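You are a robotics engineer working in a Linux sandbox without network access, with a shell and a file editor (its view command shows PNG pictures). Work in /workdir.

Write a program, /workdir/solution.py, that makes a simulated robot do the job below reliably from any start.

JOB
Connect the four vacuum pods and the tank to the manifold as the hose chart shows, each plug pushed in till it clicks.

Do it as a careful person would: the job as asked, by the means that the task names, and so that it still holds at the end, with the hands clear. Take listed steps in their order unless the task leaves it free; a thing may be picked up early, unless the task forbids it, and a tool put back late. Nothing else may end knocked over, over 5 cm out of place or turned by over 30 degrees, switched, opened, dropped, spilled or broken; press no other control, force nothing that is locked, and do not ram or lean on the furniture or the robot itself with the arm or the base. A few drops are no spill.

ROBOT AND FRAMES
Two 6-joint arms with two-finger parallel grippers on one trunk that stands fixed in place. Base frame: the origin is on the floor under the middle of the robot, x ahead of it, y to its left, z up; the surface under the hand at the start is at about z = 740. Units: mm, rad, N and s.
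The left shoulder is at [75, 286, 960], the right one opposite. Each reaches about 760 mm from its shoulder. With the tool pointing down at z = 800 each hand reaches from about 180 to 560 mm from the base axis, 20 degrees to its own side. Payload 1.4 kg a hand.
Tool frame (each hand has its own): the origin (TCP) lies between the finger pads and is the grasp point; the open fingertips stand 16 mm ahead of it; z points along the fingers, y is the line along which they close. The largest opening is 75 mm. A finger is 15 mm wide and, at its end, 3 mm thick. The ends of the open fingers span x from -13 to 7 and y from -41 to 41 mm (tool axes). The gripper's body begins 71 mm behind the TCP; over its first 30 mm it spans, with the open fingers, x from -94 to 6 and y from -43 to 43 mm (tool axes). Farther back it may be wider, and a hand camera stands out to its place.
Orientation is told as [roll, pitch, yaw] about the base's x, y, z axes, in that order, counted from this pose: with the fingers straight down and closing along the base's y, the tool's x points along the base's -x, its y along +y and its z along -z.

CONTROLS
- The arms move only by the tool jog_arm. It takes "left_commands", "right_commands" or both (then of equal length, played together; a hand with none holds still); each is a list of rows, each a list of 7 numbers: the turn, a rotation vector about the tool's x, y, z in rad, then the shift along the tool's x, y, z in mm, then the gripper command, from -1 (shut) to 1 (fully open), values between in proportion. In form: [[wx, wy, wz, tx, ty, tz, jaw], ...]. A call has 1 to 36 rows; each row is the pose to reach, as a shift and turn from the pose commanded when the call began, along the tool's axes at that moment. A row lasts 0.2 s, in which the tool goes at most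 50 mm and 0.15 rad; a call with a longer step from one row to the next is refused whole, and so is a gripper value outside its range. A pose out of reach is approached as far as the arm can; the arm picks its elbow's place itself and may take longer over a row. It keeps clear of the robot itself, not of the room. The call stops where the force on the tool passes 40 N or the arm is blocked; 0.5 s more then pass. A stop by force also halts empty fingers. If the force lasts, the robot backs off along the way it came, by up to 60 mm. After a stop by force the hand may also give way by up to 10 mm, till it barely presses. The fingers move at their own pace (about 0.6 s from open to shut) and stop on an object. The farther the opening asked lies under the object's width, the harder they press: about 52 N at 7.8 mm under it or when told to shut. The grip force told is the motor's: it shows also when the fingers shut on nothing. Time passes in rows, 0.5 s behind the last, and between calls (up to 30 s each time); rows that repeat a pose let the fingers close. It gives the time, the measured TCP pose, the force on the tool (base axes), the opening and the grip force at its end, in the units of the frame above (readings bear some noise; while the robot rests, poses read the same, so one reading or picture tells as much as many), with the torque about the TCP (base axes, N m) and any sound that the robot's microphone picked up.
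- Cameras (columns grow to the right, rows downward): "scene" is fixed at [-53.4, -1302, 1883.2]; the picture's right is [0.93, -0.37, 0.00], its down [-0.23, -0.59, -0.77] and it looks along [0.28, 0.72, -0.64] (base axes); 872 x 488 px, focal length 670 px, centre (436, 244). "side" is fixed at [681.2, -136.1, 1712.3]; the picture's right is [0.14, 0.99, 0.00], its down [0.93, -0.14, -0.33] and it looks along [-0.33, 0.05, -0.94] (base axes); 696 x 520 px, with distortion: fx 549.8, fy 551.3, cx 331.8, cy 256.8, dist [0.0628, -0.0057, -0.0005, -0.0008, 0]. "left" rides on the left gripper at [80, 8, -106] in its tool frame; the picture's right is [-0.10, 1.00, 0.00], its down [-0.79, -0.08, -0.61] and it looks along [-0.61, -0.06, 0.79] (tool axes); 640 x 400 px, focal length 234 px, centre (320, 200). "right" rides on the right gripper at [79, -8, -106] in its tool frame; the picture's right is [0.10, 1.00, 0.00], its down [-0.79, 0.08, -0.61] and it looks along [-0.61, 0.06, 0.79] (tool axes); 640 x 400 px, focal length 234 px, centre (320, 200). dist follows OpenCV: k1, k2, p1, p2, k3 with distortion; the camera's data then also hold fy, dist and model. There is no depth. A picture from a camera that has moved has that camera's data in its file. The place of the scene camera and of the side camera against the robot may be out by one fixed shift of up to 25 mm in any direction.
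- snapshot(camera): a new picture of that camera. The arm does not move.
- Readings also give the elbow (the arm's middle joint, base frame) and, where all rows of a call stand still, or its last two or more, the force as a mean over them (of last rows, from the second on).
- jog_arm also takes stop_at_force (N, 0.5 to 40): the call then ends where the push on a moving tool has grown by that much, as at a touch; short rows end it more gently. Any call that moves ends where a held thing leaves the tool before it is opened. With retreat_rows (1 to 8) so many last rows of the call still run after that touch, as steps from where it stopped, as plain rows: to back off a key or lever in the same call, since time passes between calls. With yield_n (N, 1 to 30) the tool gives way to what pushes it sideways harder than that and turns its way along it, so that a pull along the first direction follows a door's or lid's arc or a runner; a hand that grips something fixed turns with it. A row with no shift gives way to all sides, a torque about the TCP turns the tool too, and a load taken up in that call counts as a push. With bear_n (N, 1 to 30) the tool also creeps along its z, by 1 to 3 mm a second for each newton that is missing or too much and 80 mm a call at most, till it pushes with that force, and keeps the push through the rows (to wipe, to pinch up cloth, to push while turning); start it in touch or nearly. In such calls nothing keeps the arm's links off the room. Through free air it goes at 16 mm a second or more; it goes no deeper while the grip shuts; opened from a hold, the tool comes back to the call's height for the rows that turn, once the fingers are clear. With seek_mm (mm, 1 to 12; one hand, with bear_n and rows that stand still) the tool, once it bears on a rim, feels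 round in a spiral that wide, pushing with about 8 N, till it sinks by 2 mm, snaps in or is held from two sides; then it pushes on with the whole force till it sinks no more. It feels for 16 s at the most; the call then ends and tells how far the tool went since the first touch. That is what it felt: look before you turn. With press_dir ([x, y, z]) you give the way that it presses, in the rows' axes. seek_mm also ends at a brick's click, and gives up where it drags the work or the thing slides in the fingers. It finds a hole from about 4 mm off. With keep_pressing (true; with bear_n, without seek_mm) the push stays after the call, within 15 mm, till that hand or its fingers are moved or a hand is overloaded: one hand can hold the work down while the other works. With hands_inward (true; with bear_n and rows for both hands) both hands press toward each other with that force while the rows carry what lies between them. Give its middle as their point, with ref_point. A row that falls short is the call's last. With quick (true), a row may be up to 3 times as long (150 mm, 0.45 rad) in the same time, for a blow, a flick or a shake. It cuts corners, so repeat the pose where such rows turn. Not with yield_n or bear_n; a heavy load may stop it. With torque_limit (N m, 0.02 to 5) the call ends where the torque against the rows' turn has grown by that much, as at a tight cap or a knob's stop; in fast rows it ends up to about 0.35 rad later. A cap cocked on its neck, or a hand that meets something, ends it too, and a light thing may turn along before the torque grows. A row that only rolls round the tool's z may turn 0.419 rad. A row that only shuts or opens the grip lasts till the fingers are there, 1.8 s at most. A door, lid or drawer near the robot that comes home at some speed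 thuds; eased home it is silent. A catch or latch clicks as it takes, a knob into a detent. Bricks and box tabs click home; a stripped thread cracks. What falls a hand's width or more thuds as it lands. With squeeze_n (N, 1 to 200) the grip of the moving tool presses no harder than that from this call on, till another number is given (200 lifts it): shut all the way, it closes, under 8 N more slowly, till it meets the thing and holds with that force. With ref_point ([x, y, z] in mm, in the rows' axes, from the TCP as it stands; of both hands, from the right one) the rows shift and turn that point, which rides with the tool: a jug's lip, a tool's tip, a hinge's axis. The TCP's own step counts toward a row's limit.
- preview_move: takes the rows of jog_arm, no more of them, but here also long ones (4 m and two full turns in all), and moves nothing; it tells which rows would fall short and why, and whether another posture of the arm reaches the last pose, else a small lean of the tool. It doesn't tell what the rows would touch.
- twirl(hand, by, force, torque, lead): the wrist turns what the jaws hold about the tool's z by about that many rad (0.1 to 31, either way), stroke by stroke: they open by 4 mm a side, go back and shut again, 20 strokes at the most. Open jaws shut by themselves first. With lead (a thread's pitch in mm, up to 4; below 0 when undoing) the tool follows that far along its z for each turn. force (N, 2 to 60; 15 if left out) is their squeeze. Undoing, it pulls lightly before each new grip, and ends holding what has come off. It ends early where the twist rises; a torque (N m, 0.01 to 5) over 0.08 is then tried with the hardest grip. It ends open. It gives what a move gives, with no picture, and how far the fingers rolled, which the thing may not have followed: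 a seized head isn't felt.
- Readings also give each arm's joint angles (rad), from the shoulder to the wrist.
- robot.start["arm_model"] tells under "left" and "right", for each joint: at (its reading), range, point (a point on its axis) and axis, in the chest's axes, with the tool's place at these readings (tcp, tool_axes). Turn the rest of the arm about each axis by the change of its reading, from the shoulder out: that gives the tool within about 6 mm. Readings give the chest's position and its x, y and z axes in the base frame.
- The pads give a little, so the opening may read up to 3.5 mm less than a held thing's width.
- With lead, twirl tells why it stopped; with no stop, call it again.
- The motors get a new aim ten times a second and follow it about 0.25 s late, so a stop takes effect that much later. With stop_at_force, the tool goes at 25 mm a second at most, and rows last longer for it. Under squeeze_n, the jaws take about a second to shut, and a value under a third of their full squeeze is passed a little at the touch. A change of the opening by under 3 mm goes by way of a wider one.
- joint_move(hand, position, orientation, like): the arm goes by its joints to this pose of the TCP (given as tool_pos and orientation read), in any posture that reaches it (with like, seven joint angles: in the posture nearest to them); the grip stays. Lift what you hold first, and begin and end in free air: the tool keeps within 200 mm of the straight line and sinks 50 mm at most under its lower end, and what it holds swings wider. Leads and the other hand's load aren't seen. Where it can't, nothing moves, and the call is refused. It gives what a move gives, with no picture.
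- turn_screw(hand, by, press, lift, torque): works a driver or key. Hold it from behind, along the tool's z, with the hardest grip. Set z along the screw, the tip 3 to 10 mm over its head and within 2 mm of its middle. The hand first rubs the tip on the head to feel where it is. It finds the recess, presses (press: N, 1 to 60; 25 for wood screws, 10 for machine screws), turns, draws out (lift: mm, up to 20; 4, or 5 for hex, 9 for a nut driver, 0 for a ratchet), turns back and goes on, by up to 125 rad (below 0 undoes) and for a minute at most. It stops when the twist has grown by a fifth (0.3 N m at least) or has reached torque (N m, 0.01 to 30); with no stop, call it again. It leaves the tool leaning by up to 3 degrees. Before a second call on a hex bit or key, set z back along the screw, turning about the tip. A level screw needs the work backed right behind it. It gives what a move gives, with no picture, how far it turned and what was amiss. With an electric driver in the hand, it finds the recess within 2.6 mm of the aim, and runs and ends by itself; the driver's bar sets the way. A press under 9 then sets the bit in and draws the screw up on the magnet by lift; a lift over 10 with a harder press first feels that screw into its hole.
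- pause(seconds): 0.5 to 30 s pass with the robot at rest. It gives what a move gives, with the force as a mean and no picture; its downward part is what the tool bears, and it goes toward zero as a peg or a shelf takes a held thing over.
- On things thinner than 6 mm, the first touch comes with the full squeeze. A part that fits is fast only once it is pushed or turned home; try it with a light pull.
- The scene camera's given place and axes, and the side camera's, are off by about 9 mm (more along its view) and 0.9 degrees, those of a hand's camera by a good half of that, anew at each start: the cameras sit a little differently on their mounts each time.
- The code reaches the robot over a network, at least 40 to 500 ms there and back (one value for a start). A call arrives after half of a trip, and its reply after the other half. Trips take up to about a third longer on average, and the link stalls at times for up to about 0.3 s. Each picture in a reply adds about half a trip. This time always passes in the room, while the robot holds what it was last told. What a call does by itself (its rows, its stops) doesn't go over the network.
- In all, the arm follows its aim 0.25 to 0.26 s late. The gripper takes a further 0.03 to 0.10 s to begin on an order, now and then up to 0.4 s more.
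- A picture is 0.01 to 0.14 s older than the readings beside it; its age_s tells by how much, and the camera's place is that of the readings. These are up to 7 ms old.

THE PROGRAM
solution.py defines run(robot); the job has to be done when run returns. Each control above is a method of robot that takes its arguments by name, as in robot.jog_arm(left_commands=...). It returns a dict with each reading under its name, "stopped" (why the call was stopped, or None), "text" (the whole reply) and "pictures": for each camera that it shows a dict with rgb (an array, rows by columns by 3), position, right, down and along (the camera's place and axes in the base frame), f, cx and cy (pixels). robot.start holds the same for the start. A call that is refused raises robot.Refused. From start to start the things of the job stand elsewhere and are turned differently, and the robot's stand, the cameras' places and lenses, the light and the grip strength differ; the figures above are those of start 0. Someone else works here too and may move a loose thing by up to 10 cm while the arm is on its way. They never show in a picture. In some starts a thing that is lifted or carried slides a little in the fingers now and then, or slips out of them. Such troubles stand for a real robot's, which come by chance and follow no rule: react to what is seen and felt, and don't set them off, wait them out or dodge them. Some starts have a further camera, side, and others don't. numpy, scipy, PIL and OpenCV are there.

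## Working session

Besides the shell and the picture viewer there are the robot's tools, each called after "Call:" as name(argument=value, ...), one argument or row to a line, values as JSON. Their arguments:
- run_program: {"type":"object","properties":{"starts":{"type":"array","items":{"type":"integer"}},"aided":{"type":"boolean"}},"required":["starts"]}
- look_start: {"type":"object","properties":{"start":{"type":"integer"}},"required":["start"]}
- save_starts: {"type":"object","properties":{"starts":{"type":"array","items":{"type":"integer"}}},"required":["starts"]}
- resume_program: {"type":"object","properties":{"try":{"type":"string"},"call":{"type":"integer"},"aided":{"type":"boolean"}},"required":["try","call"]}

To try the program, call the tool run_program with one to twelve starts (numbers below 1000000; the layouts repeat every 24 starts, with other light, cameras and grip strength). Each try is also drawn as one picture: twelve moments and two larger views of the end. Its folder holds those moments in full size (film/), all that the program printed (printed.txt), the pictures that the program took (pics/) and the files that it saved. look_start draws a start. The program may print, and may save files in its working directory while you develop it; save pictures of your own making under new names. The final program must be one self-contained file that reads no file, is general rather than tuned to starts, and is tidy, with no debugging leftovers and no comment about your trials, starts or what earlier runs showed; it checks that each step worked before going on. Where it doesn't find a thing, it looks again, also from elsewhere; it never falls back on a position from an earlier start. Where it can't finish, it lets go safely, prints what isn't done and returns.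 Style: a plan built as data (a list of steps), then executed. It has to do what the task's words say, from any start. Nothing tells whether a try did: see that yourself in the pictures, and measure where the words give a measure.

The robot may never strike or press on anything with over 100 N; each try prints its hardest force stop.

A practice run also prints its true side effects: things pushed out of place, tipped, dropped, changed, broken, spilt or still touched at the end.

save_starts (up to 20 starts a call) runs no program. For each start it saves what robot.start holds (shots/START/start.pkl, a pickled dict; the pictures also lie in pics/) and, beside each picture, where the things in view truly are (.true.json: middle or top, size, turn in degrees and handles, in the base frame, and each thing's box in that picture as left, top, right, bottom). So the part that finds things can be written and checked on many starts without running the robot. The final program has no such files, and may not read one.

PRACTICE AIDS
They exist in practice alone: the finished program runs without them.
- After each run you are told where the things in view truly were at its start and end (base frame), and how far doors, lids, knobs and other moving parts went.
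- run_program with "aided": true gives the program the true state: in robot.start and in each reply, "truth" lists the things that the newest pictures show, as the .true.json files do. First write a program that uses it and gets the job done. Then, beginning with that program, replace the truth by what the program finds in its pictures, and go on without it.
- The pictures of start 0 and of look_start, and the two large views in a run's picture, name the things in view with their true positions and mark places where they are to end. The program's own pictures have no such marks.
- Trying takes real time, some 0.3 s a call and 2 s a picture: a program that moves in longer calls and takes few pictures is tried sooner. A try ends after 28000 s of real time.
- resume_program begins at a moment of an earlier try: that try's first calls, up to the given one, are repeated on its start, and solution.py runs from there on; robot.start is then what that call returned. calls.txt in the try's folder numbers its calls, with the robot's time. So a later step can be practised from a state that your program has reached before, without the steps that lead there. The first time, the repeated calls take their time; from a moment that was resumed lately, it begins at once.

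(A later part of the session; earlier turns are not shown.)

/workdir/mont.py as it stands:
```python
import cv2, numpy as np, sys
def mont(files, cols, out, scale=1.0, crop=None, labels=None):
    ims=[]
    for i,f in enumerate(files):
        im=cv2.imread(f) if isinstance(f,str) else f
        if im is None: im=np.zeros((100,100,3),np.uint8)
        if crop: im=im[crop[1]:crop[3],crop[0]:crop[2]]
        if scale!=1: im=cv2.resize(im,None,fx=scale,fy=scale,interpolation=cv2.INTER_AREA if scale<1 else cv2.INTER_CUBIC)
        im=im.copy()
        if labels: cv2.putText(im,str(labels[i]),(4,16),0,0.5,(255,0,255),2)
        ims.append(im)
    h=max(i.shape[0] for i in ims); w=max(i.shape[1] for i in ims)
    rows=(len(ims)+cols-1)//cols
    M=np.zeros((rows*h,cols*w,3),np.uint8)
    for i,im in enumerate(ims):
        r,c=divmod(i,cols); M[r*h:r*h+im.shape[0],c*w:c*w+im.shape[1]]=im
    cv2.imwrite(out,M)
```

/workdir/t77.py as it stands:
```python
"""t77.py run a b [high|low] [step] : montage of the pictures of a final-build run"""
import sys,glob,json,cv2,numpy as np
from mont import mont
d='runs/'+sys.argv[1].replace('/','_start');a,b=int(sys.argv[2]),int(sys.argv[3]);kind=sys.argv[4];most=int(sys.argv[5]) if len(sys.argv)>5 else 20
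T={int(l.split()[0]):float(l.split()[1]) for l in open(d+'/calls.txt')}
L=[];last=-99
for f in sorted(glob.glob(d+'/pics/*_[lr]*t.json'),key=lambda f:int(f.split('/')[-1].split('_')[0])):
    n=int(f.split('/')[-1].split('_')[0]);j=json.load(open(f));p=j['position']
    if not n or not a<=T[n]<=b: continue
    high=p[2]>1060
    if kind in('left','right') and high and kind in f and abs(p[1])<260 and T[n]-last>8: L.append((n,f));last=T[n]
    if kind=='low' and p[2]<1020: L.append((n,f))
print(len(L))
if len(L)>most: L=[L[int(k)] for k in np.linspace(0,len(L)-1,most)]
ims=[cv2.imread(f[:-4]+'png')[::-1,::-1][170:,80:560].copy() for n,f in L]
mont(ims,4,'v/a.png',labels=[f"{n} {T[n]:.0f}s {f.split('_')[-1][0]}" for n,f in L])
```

Call:
run_program(
  starts=[552,553,554,555,556,557,558,559,560,561,562,563],
  aided=false,
)

```text
start 552: the program ran to its end; ended at 588 s after 408 calls; force stops 0; side effects: none; picture: runs/043_start552/film.png
truly, at the start (base frame, mm): red hose middle [384.0, -190.0, 746.0]; red hose plug middle [330.0, 63.0, 748.0], turned -66.0 degrees; red hose plug middle [397.0, -451.0, 747.0], turned 107.0 degrees; yellow hose middle [265.0, -76.0, 744.0]; yellow hose plug middle [246.0, 185.0, 747.0], turned 17.0 degrees; yellow hose plug middle [285.0, -337.0, 747.0], turned 152.0 degrees; green hose middle [449.0, -162.0, 746.0]; green hose plug middle [486.0, 97.0, 747.0], turned 95.0 degrees; green hose plug middle [439.0, -422.0, 747.0], turned 82.0 degrees; blue hose middle [414.0, -31.0, 744.0]; blue hose plug middle [370.0, 227.0, 747.0], turned 100.0 degrees; blue hose plug middle [489.0, -280.0, 747.0], turned 139.0 degrees; black hose middle [387.0, 11.0, 746.0]; black hose plug middle [474.0, 256.0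, 747.0], turned 45.0 degrees; black hose plug middle [330.0, -241.0, 747.0], turned 156.0 degrees
truly, at the end (base frame, mm): red hose middle [396.0, -146.0, 758.0]; red hose plug middle [507.0, 15.0, 772.0], turned -90.0 degrees; red hose plug middle [507.0, -270.0, 772.0], turned -89.0 degrees; yellow hose middle [385.0, 108.0, 756.0]; yellow hose plug middle [507.0, 245.0, 772.0], turned 14.0 degrees; yellow hose plug middle [506.0, -30.0, 771.0], turned -144.0 degrees; green hose middle [402.0, -225.0, 757.0]; green hose plug middle [507.0, -75.0, 772.0], turned -40.0 degrees; green hose plug middle [507.0, -370.0, 772.0], turned 171.0 degrees; blue hose middle [393.0, 6.0, 755.0]; blue hose plug middle [507.0, 140.0, 772.0], turned 85.0 degrees; blue hose plug middle [507.0, -120.0, 772.0], turned 105.0 degrees; black hose middle [407.0, -287.0, 756.0]; black hose plug middle [507.0, -165.0, 772.0], turned -84.0 degrees; black hose plug middle [506.0, -469.0, 772.0], turned -122.0 degrees

start 553: the program ran to its end; ended at 654 s after 498 calls; force stops 2, the hardest at 46 N; side effects: none; picture: runs/043_start553/film.png
truly, at the start (base frame, mm): red hose middle [320.0, 62.0, 747.0]; red hose plug middle [379.0, 316.0, 747.0], turned 80.0 degrees; red hose plug middle [263.0, -194.0, 747.0], turned -96.0 degrees; yellow hose middle [235.0, -84.0, 744.0]; yellow hose plug middle [207.0, 176.0, 747.0], turned 34.0 degrees; yellow hose plug middle [264.0, -345.0, 747.0], turned 155.0 degrees; green hose middle [366.0, -62.0, 744.0]; green hose plug middle [372.0, 199.0, 747.0], turned 100.0 degrees; green hose plug middle [363.0, -324.0, 747.0], turned 71.0 degrees; blue hose middle [333.0, -34.0, 744.0]; blue hose plug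 middle [315.0, 227.0, 747.0], turned 72.0 degrees; blue hose plug middle [320.0, -294.0, 747.0], turned 120.0 degrees; black hose middle [277.0, 89.0, 745.0]; black hose plug middle [279.0, 345.0, 747.0], turned 168.0 degrees; black hose plug middle [351.0, -158.0, 751.0], turned 22.0 degrees; hose chart middle [632.0, -49.0, 873.0], turned -78.0 degrees
truly, at the end (base frame, mm): red hose middle [302.0, -88.0, 758.0]; red hose plug middle [406.0, 65.0, 771.0], turned 52.0 degrees; red hose plug middle [406.0, -220.0, 771.0], turned 179.0 degrees; yellow hose middle [286.0, 156.0, 756.0]; yellow hose plug middle [407.0, 295.0, 772.0], turned 45.0 degrees; yellow hose plug middle [407.0, 20.0, 772.0], turned -105.0 degrees; green hose middle [299.0, -179.0, 761.0]; green hose plug middle [407.0, -25.0, 772.0], turned -80.0 degrees; green hose plug middle [407.0, -320.0, 772.0], turned -94.0 degrees; blue hose middle [292.0, 40.0, 754.0]; blue hose plug middle [407.0, 190.0, 772.0], turned 76.0 degrees; blue hose plug middle [406.0, -72.0, 772.0], turned 88.0 degrees; black hose middle [308.0, -235.0, 764.0]; black hose plug middle [407.0, -114.0, 772.0], turned 87.0 degrees; black hose plug middle [407.0, -419.0, 772.0], turned 88.0 degrees

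start 554: the program ran to its end; ended at 511 s after 378 calls; force stops 0; side effects: none; picture: runs/043_start554/film.png
truly, at the start (base frame, mm): red hose middle [382.0, 19.0, 744.0]; red hose plug middle [384.0, 281.0, 747.0], turned 92.0 degrees; red hose plug middle [380.0, -243.0, 747.0], turned 84.0 degrees; yellow hose middle [301.0, -34.0, 744.0]; yellow hose plug middle [268.0, 226.0, 747.0], turned -4.0 degrees; yellow hose plug middle [333.0, -293.0, 747.0], turned 116.0 degrees; green hose middle [454.0, 45.0, 746.0]; green hose plug middle [443.0, 306.0, 747.0], turned 108.0 degrees; green hose plug middle [452.0, -217.0, 747.0], turned 77.0 degrees; blue hose middle [434.0, 123.0, 744.0]; blue hose plug middle [412.0, 383.0, 747.0], turned 59.0 degrees; blue hose plug middle [484.0, -133.0, 747.0], turned 68.0 degrees; black hose middle [329.0, 87.0, 744.0]; black hose plug middle [325.0, 349.0, 747.0], turned 103.0 degrees; black hose plug middle [345.0, -174.0, 747.0], turned 92.0 degrees
truly, at the end (base frame, mm): red hose middle [387.0, 24.0, 756.0]; red hose plug middle [506.0, 165.0, 771.0], turned 23.0 degrees; red hose plug middle [507.0, -120.0, 772.0], turned 138.0 degrees; yellow hose middle [385.0, 259.0, 755.0]; yellow hose plug middle [506.0, 395.0, 771.0], turned -6.0 degrees; yellow hose plug middle [506.0, 121.0, 771.0], turned -174.0 degrees; green hose middle [389.0, -70.0, 755.0]; green hose plug middle [506.0, 75.0, 771.0], turned 23.0 degrees; green hose plug middle [507.0, -220.0, 772.0], turned -135.0 degrees; blue hose middle [384.0, 156.0, 753.0]; blue hose plug middle [507.0, 290.0, 772.0], turned 46.0 degrees; blue hose plug middle [506.0, 30.0, 771.0], turned -145.0 degrees; black hose middle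 [391.0, -167.0, 756.0]; black hose plug middle [507.0, -15.0, 771.0], turned 12.0 degrees; black hose plug middle [507.0, -320.0, 771.0], turned -140.0 degrees

start 555: the program ran to its end; ended at 746 s after 474 calls; force stops 0; side effects: none; picture: runs/043_start555/film.png
truly, at the start (base frame, mm): red hose middle [305.0, -66.0, 744.0]; red hose plug middle [292.0, 196.0, 747.0], turned 98.0 degrees; red hose plug middle [318.0, -327.0, 747.0], turned 85.0 degrees; yellow hose middle [241.0, -136.0, 744.0]; yellow hose plug middle [184.0, 120.0, 747.0], turned 26.0 degrees; yellow hose plug middle [299.0, -391.0, 747.0], turned 160.0 degrees; green hose middle [378.0, -47.0, 744.0]; green hose plug middle [393.0, 214.0, 747.0], turned 90.0 degrees; green hose plug middle [368.0, -309.0, 747.0], turned 97.0 degrees; blue hose middle [361.0, 156.0, 745.0]; blue hose plug middle [338.0, 417.0, 747.0], turned 103.0 degrees; blue hose plug middle [396.0, -103.0, 748.0], turned -78.0 degrees; black hose middle [323.0, 152.0, 744.0]; black hose plug middle [302.0, 413.0, 747.0], turned 133.0 degrees; black hose plug middle [343.0, -109.0, 747.0], turned 65.0 degrees; hose chart middle [647.0, 43.0, 873.0], turned -85.0 degrees
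truly, at the end (base frame, mm): red hose middle [289.0, -39.0, 755.0]; red hose plug middle [406.0, 115.0, 771.0], turned -23.0 degrees; red hose plug middle [407.0, -170.0, 771.0], turned 160.0 degrees; yellow hose middle [286.0, 208.0, 756.0]; yellow hose plug middle [407.0, 345.0, 772.0], turned 83.0 degrees; yellow hose plug middle [407.0, 70.0, 772.0], turned -94.0 degrees; green hose middle [300.0, -135.0, 755.0]; green hose plug middle [406.0, 25.0, 772.0], turned 41.0 degrees; green hose plug middle [407.0, -270.0, 772.0], turned 95.0 degrees; blue hose middle [307.0, 69.0, 760.0]; blue hose plug middle [407.0, 240.0, 772.0], turned 87.0 degrees; blue hose plug middle [407.0, -21.0, 772.0], turned -103.0 degrees; black hose middle [295.0, -209.0, 761.0]; black hose plug middle [407.0, -65.0, 772.0], turned -83.0 degrees; black hose plug middle [407.0, -370.0, 772.0], turned -137.0 degrees

start 556: the program ran to its end; ended at 578 s after 407 calls; force stops 1, the hardest at 40 N; side effects: none; picture: runs/043_start556/film.png
truly, at the start (base frame, mm): red hose middle [395.0, -195.0, 744.0]; red hose plug middle [395.0, 67.0, 747.0], turned 88.0 degrees; red hose plug middle [392.0, -456.0, 747.0], turned 85.0 degrees; yellow hose middle [237.0, -223.0, 744.0]; yellow hose plug middle [250.0, 38.0, 747.0], turned 10.0 degrees; yellow hose plug middle [225.0, -484.0, 747.0], turned 145.0 degrees; green hose middle [427.0, -72.0, 744.0]; green hose plug middle [426.0, 190.0, 747.0], turned 127.0 degrees; green hose plug middle [428.0, -333.0, 747.0], turned 63.0 degrees; blue hose middle [359.0, -73.0, 744.0]; blue hose plug middle [362.0, 188.0, 747.0], turned 94.0 degrees; blue hose plug middle [329.0, -332.0, 747.0], turned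 83.0 degrees; black hose middle [274.0, 2.0, 744.0]; black hose plug middle [256.0, 263.0, 747.0], turned 132.0 degrees; black hose plug middle [292.0, -259.0, 747.0], turned 66.0 degrees; hose chart middle [701.0, -158.0, 873.0], turned -80.0 degrees
truly, at the end (base frame, mm): red hose middle [354.0, -117.0, 757.0]; red hose plug middle [456.0, 16.0, 771.0], turned -46.0 degrees; red hose plug middle [457.0, -270.0, 772.0], turned -122.0 degrees; yellow hose middle [335.0, 109.0, 756.0]; yellow hose plug middle [457.0, 245.0, 772.0], turned 17.0 degrees; yellow hose plug middle [456.0, -30.0, 771.0], turned -138.0 degrees; green hose middle [342.0, -212.0, 755.0]; green hose plug middle [457.0, -75.0, 771.0], turned -27.0 degrees; green hose plug middle [457.0, -370.0, 772.0], turned -134.0 degrees; blue hose middle [337.0, -5.0, 755.0]; blue hose plug middle [457.0, 140.0, 772.0], turned 60.0 degrees; blue hose plug middle [457.0, -120.0, 772.0], turned 145.0 degrees; black hose middle [341.0, -317.0, 755.0]; black hose plug middle [457.0, -165.0, 772.0], turned 19.0 degrees; black hose plug middle [457.0, -470.0, 772.0], turned -125.0 degrees

start 557: the program ran to its end; ended at 861 s after 570 calls; force stops 1, the hardest at 40 N; side effects: none; picture: runs/043_start557/film.png
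truly, at the start (base frame, mm): red hose middle [396.0, -44.0, 747.0]; red hose plug middle [379.0, 216.0, 749.0], turned -169.0 degrees; red hose plug middle [384.0, -305.0, 748.0], turned -8.0 degrees; yellow hose middle [440.0, -181.0, 745.0]; yellow hose plug middle [493.0, 75.0, 748.0], turned -103.0 degrees; yellow hose plug middle [383.0, -437.0, 747.0], turned 73.0 degrees; green hose middle [475.0, -49.0, 744.0]; green hose plug middle [478.0, 213.0, 747.0], turned 99.0 degrees; green hose plug middle [472.0, -311.0, 747.0], turned 64.0 degrees; blue hose middle [405.0, 99.0, 744.0]; blue hose plug middle [382.0, 359.0, 747.0], turned 76.0 degrees; blue hose plug middle [427.0, -162.0, 747.0], turned 98.0 degrees; black hose middle [383.0, 113.0, 746.0]; black hose plug middle [432.0, 370.0, 747.0], turned -60.0 degrees; black hose plug middle [340.0, -145.0, 747.0], turned 148.0 degrees
truly, at the end (base frame, mm): red hose middle [393.0, -9.0, 757.0]; red hose plug middle [507.0, 115.0, 772.0], turned 90.0 degrees; red hose plug middle [507.0, -170.0, 772.0], turned 90.0 degrees; yellow hose middle [440.0, 135.0, 764.0]; yellow hose plug middle [506.0, 342.0, 772.0], turned -93.0 degrees; yellow hose plug middle [506.0, 68.0, 771.0], turned 96.0 degrees; green hose middle [433.0, -79.0, 761.0]; green hose plug middle [506.0, 26.0, 771.0], turned 22.0 degrees; green hose plug middle [507.0, -269.0, 772.0], turned 91.0 degrees; blue hose middle [383.0, 109.0, 759.0]; blue hose plug middle [507.0, 240.0, 772.0], turned 116.0 degrees; blue hose plug middle [507.0, -20.0, 772.0], turned -90.0 degrees; black hose middle [438.0, -158.0, 759.0]; black hose plug middle [507.0, -64.0, 772.0], turned 91.0 degrees; black hose plug middle [506.0, -367.0, 772.0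], turned -131.0 degrees

start 558: the program ran to its end; ended at 581 s after 375 calls; force stops 1, the hardest at 40 N; side effects: none; picture: runs/043_start558/film.png
truly, at the start (base frame, mm): red hose middle [357.0, -127.0, 744.0]; red hose plug middle [360.0, 134.0, 747.0], turned 91.0 degrees; red hose plug middle [357.0, -389.0, 747.0], turned 85.0 degrees; yellow hose middle [257.0, -12.0, 744.0]; yellow hose plug middle [258.0, 250.0, 747.0], turned 13.0 degrees; yellow hose plug middle [256.0, -274.0, 747.0], turned 147.0 degrees; green hose middle [480.0, -16.0, 744.0]; green hose plug middle [492.0, 245.0, 747.0], turned 97.0 degrees; green hose plug middle [475.0, -278.0, 747.0], turned 79.0 degrees; blue hose middle [451.0, 71.0, 744.0]; blue hose plug middle [489.0, 330.0, 747.0], turned 68.0 degrees; blue hose plug middle [413.0, -188.0, 747.0], turned 102.0 degrees; black hose middle [385.0, 45.0, 744.0]; black hose plug middle [391.0, 306.0, 747.0], turned 94.0 degrees; black hose plug middle [400.0, -216.0, 747.0], turned 93.0 degrees
truly, at the end (base frame, mm): red hose middle [387.0, -76.0, 757.0]; red hose plug middle [507.0, 65.0, 772.0], turned -71.0 degrees; red hose plug middle [507.0, -220.0, 772.0], turned -49.0 degrees; yellow hose middle [385.0, 159.0, 756.0]; yellow hose plug middle [507.0, 295.0, 772.0], turned 53.0 degrees; yellow hose plug middle [507.0, 20.0, 772.0], turned -142.0 degrees; green hose middle [400.0, -197.0, 756.0]; green hose plug middle [507.0, -25.0, 772.0], turned 73.0 degrees; green hose plug middle [507.0, -320.0, 772.0], turned -106.0 degrees; blue hose middle [405.0, 19.0, 757.0]; blue hose plug middle [507.0, 190.0, 772.0], turned 88.0 degrees; blue hose plug middle [507.0,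 -70.0, 772.0], turned 111.0 degrees; black hose middle [399.0, -246.0, 757.0]; black hose plug middle [507.0, -115.0, 772.0], turned 94.0 degrees; black hose plug middle [507.0, -420.0, 772.0], turned -92.0 degrees

start 559: the program ran to its end; ended at 567 s after 383 calls; force stops 0; side effects: none; picture: runs/043_start559/film.png
truly, at the start (base frame, mm): red hose middle [340.0, -115.0, 744.0]; red hose plug middle [331.0, 147.0, 747.0], turned 94.0 degrees; red hose plug middle [349.0, -376.0, 747.0], turned 87.0 degrees; yellow hose middle [263.0, -145.0, 744.0]; yellow hose plug middle [263.0, 116.0, 747.0], turned 79.0 degrees; yellow hose plug middle [269.0, -407.0, 747.0], turned 110.0 degrees; green hose middle [432.0, -62.0, 744.0]; green hose plug middle [419.0, 199.0, 747.0], turned 130.0 degrees; green hose plug middle [446.0, -324.0, 747.0], turned 66.0 degrees; blue hose middle [393.0, 111.0, 744.0]; blue hose plug middle [421.0, 372.0, 747.0], turned 46.0 degrees; blue hose plug middle [364.0, -149.0, 747.0], turned 108.0 degrees; black hose middle [298.0, -23.0, 744.0]; black hose plug middle [308.0, 238.0, 747.0], turned 107.0 degrees; black hose plug middle [318.0, -282.0, 747.0], turned 107.0 degrees; hose chart middle [711.0, -35.0, 873.0], turned -98.0 degrees
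truly, at the end (base frame, mm): red hose middle [338.0, -30.0, 755.0]; red hose plug middle [457.0, 115.0, 772.0], turned -83.0 degrees; red hose plug middle [457.0, -170.0, 772.0], turned 65.0 degrees; yellow hose middle [335.0, 208.0, 756.0]; yellow hose plug middle [456.0, 345.0, 772.0], turned 15.0 degrees; yellow hose plug middle [456.0, 70.0, 771.0], turned -175.0 degrees; green hose middle [339.0, -122.0, 756.0]; green hose plug middle [456.0, 24.0, 772.0], turned 84.0 degrees; green hose plug middle [457.0, -270.0, 772.0], turned -116.0 degrees; blue hose middle [334.0, 107.0, 754.0]; blue hose plug middle [457.0, 240.0, 772.0], turned 72.0 degrees; blue hose plug middle [457.0, -20.0, 772.0], turned -143.0 degrees; black hose middle [341.0, -216.0, 758.0]; black hose plug middle [457.0, -65.0, 772.0], turned -86.0 degrees; black hose plug middle [457.0, -370.0, 772.0], turned -112.0 degrees

start 560: the program ran to its end; ended at 564 s after 372 calls; force stops 1, the hardest at 40 N; side effects: none; picture: runs/043_start560/film.png
truly, at the start (base frame, mm): red hose middle [341.0, 7.0, 744.0]; red hose plug middle [323.0, 268.0, 747.0], turned 97.0 degrees; red hose plug middle [358.0, -255.0, 747.0], turned 88.0 degrees; yellow hose middle [235.0, -8.0, 744.0]; yellow hose plug middle [236.0, 254.0, 747.0], turned 13.0 degrees; yellow hose plug middle [233.0, -270.0, 747.0], turned 147.0 degrees; green hose middle [432.0, 37.0, 744.0]; green hose plug middle [429.0, 299.0, 747.0], turned 131.0 degrees; green hose plug middle [435.0, -225.0, 747.0], turned 61.0 degrees; blue hose middle [385.0, 107.0, 744.0]; blue hose plug middle [391.0, 368.0, 747.0], turned 50.0 degrees; blue hose plug middle [379.0, -155.0, 747.0], turned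 114.0 degrees; black hose middle [312.0, -57.0, 744.0]; black hose plug middle [309.0, 205.0, 747.0], turned 129.0 degrees; black hose plug middle [314.0, -319.0, 747.0], turned 62.0 degrees; hose chart middle [739.0, 90.0, 873.0], turned -90.0 degrees
truly, at the end (base frame, mm): red hose middle [364.0, -12.0, 758.0]; red hose plug middle [457.0, 165.0, 772.0], turned 76.0 degrees; red hose plug middle [457.0, -120.0, 772.0], turned -112.0 degrees; yellow hose middle [335.0, 258.0, 756.0]; yellow hose plug middle [456.0, 395.0, 771.0], turned 4.0 degrees; yellow hose plug middle [457.0, 120.0, 772.0], turned -100.0 degrees; green hose middle [346.0, -94.0, 756.0]; green hose plug middle [456.0, 74.0, 772.0], turned 83.0 degrees; green hose plug middle [456.0, -219.0, 772.0], turned 106.0 degrees; blue hose middle [356.0, 117.0, 760.0]; blue hose plug middle [457.0, 290.0, 772.0], turned -85.0 degrees; blue hose plug middle [457.0, 30.0, 771.0], turned -121.0 degrees; black hose middle [349.0, -142.0, 754.0]; black hose plug middle [457.0, -14.0, 772.0], turned -64.0 degrees; black hose plug middle [456.0, -319.0, 771.0], turned 159.0 degrees

start 561: the program ran to its end; ended at 742 s after 563 calls; force stops 1, the hardest at 40 N; side effects: none; picture: runs/043_start561/film.png
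truly, at the start (base frame, mm): red hose middle [363.0, -112.0, 744.0]; red hose plug middle [368.0, 148.0, 747.0], turned -177.0 degrees; red hose plug middle [342.0, -373.0, 747.0], turned 111.0 degrees; yellow hose middle [367.0, -81.0, 746.0]; yellow hose plug middle [288.0, 168.0, 747.0], turned 65.0 degrees; yellow hose plug middle [424.0, -336.0, 747.0], turned 104.0 degrees; green hose middle [477.0, -57.0, 744.0]; green hose plug middle [470.0, 204.0, 747.0], turned 132.0 degrees; green hose plug middle [485.0, -319.0, 747.0], turned 62.0 degrees; blue hose middle [420.0, 88.0, 744.0]; blue hose plug middle [427.0, 349.0, 747.0], turned 83.0 degrees; blue hose plug middle [419.0, -174.0, 747.0], turned 109.0 degrees; black hose middle [342.0, 71.0, 746.0]; black hose plug middle [368.0, 331.0, 747.0], turned 112.0 degrees; black hose plug middle [314.0, -190.0, 747.0], turned 72.0 degrees
truly, at the end (base frame, mm): red hose middle [387.0, -75.0, 757.0]; red hose plug middle [507.0, 65.0, 772.0], turned 86.0 degrees; red hose plug middle [507.0, -220.0, 772.0], turned 120.0 degrees; yellow hose middle [385.0, 157.0, 756.0]; yellow hose plug middle [507.0, 295.0, 772.0], turned 11.0 degrees; yellow hose plug middle [507.0, 20.0, 772.0], turned -87.0 degrees; green hose middle [400.0, -196.0, 754.0]; green hose plug middle [507.0, -25.0, 772.0], turned -53.0 degrees; green hose plug middle [506.0, -320.0, 771.0], turned -150.0 degrees; blue hose middle [395.0, 34.0, 754.0]; blue hose plug middle [507.0, 190.0, 771.0], turned 67.0 degrees; blue hose plug middle [506.0, -71.0, 771.0], turned -131.0 degrees; black hose middle [408.0, -236.0, 759.0]; black hose plug middle [507.0, -114.0, 772.0], turned 125.0 degrees; black hose plug middle [507.0, -419.0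, 772.0], turned -108.0 degrees

start 562: the program ran to its end; ended at 640 s after 427 calls; force stops 0; side effects: none; picture: runs/043_start562/film.png
truly, at the start (base frame, mm): red hose middle [428.0, -108.0, 744.0]; red hose plug middle [393.0, 151.0, 747.0], turned 80.0 degrees; red hose plug middle [463.0, -367.0, 747.0], turned 61.0 degrees; yellow hose middle [306.0, -150.0, 744.0]; yellow hose plug middle [255.0, 107.0, 747.0], turned 24.0 degrees; yellow hose plug middle [357.0, -407.0, 747.0], turned 159.0 degrees; green hose middle [491.0, 68.0, 744.0]; green hose plug middle [507.0, 329.0, 747.0], turned 113.0 degrees; green hose plug middle [480.0, -194.0, 747.0], turned 94.0 degrees; blue hose middle [432.0, 9.0, 746.0]; blue hose plug middle [475.0, 266.0, 747.0], turned 97.0 degrees; blue hose plug middle [378.0, -247.0, 747.0], turned -104.0 degrees; black hose middle [334.0, 122.0, 744.0]; black hose plug middle [318.0, 383.0, 747.0], turned 134.0 degrees; black hose plug middle [350.0, -139.0, 747.0], turned 64.0 degrees
truly, at the end (base frame, mm): red hose middle [387.0, -30.0, 756.0]; red hose plug middle [507.0, 115.0, 772.0], turned 61.0 degrees; red hose plug middle [507.0, -170.0, 771.0], turned 152.0 degrees; yellow hose middle [385.0, 209.0, 757.0]; yellow hose plug middle [507.0, 345.0, 772.0], turned -14.0 degrees; yellow hose plug middle [507.0, 70.0, 772.0], turned -130.0 degrees; green hose middle [390.0, -120.0, 754.0]; green hose plug middle [507.0, 25.0, 772.0], turned 50.0 degrees; green hose plug middle [507.0, -270.0, 772.0], turned -134.0 degrees; blue hose middle [384.0, 110.0, 754.0]; blue hose plug middle [507.0, 240.0, 772.0], turned 30.0 degrees; blue hose plug middle [507.0, -20.0, 772.0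], turned -136.0 degrees; black hose middle [391.0, -216.0, 757.0]; black hose plug middle [507.0, -65.0, 772.0], turned -37.0 degrees; black hose plug middle [507.0, -370.0, 772.0], turned -99.0 degrees

start 563: the program ran to its end; ended at 615 s after 473 calls; force stops 0; side effects: none; picture: runs/043_start563/film.png
truly, at the start (base frame, mm): red hose middle [304.0, -78.0, 744.0]; red hose plug middle [317.0, 184.0, 747.0], turned 92.0 degrees; red hose plug middle [291.0, -339.0, 747.0], turned 83.0 degrees; yellow hose middle [246.0, 34.0, 744.0]; yellow hose plug middle [255.0, 295.0, 747.0], turned 11.0 degrees; yellow hose plug middle [237.0, -228.0, 747.0], turned 146.0 degrees; green hose middle [422.0, -16.0, 744.0]; green hose plug middle [413.0, 246.0, 747.0], turned 132.0 degrees; green hose plug middle [432.0, -278.0, 747.0], turned 62.0 degrees; blue hose middle [352.0, 84.0, 746.0]; blue hose plug middle [328.0, 343.0, 747.0], turned 64.0 degrees; blue hose plug middle [334.0, -176.0, 747.0], turned -100.0 degrees; black hose middle [354.0, 34.0, 744.0]; black hose plug middle [311.0, 291.0, 747.0], turned 94.0 degrees; black hose plug middle [377.0, -227.0, 747.0], turned 66.0 degrees; hose chart middle [714.0, -10.0, 873.0], turned -86.0 degrees
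truly, at the end (base frame, mm): red hose middle [361.0, 7.0, 759.0]; red hose plug middle [457.0, 115.0, 772.0], turned -53.0 degrees; red hose plug middle [457.0, -170.0, 772.0], turned 95.0 degrees; yellow hose middle [336.0, 206.0, 755.0]; yellow hose plug middle [457.0, 345.0, 771.0], turned 27.0 degrees; yellow hose plug middle [456.0, 69.0, 771.0], turned -113.0 degrees; green hose middle [350.0, -118.0, 758.0]; green hose plug middle [457.0, 25.0, 771.0], turned 58.0 degrees; green hose plug middle [457.0, -270.0, 772.0], turned -125.0 degrees; blue hose middle [342.0, 83.0, 755.0]; blue hose plug middle [457.0, 240.0, 772.0], turned 66.0 degrees; blue hose plug middle [457.0, -21.0, 772.0], turned -86.0 degrees; black hose middle [358.0, -181.0, 763.0]; black hose plug middle [457.0, -65.0, 772.0], turned 14.0 degrees; black hose plug middle [457.0, -369.0, 772.0], turned -95.0 degrees
```

```bash
cd /workdir; cat runs/043_*/printed.txt; python t77.py 043/557 0 2200 left 20
```

```text
16
```

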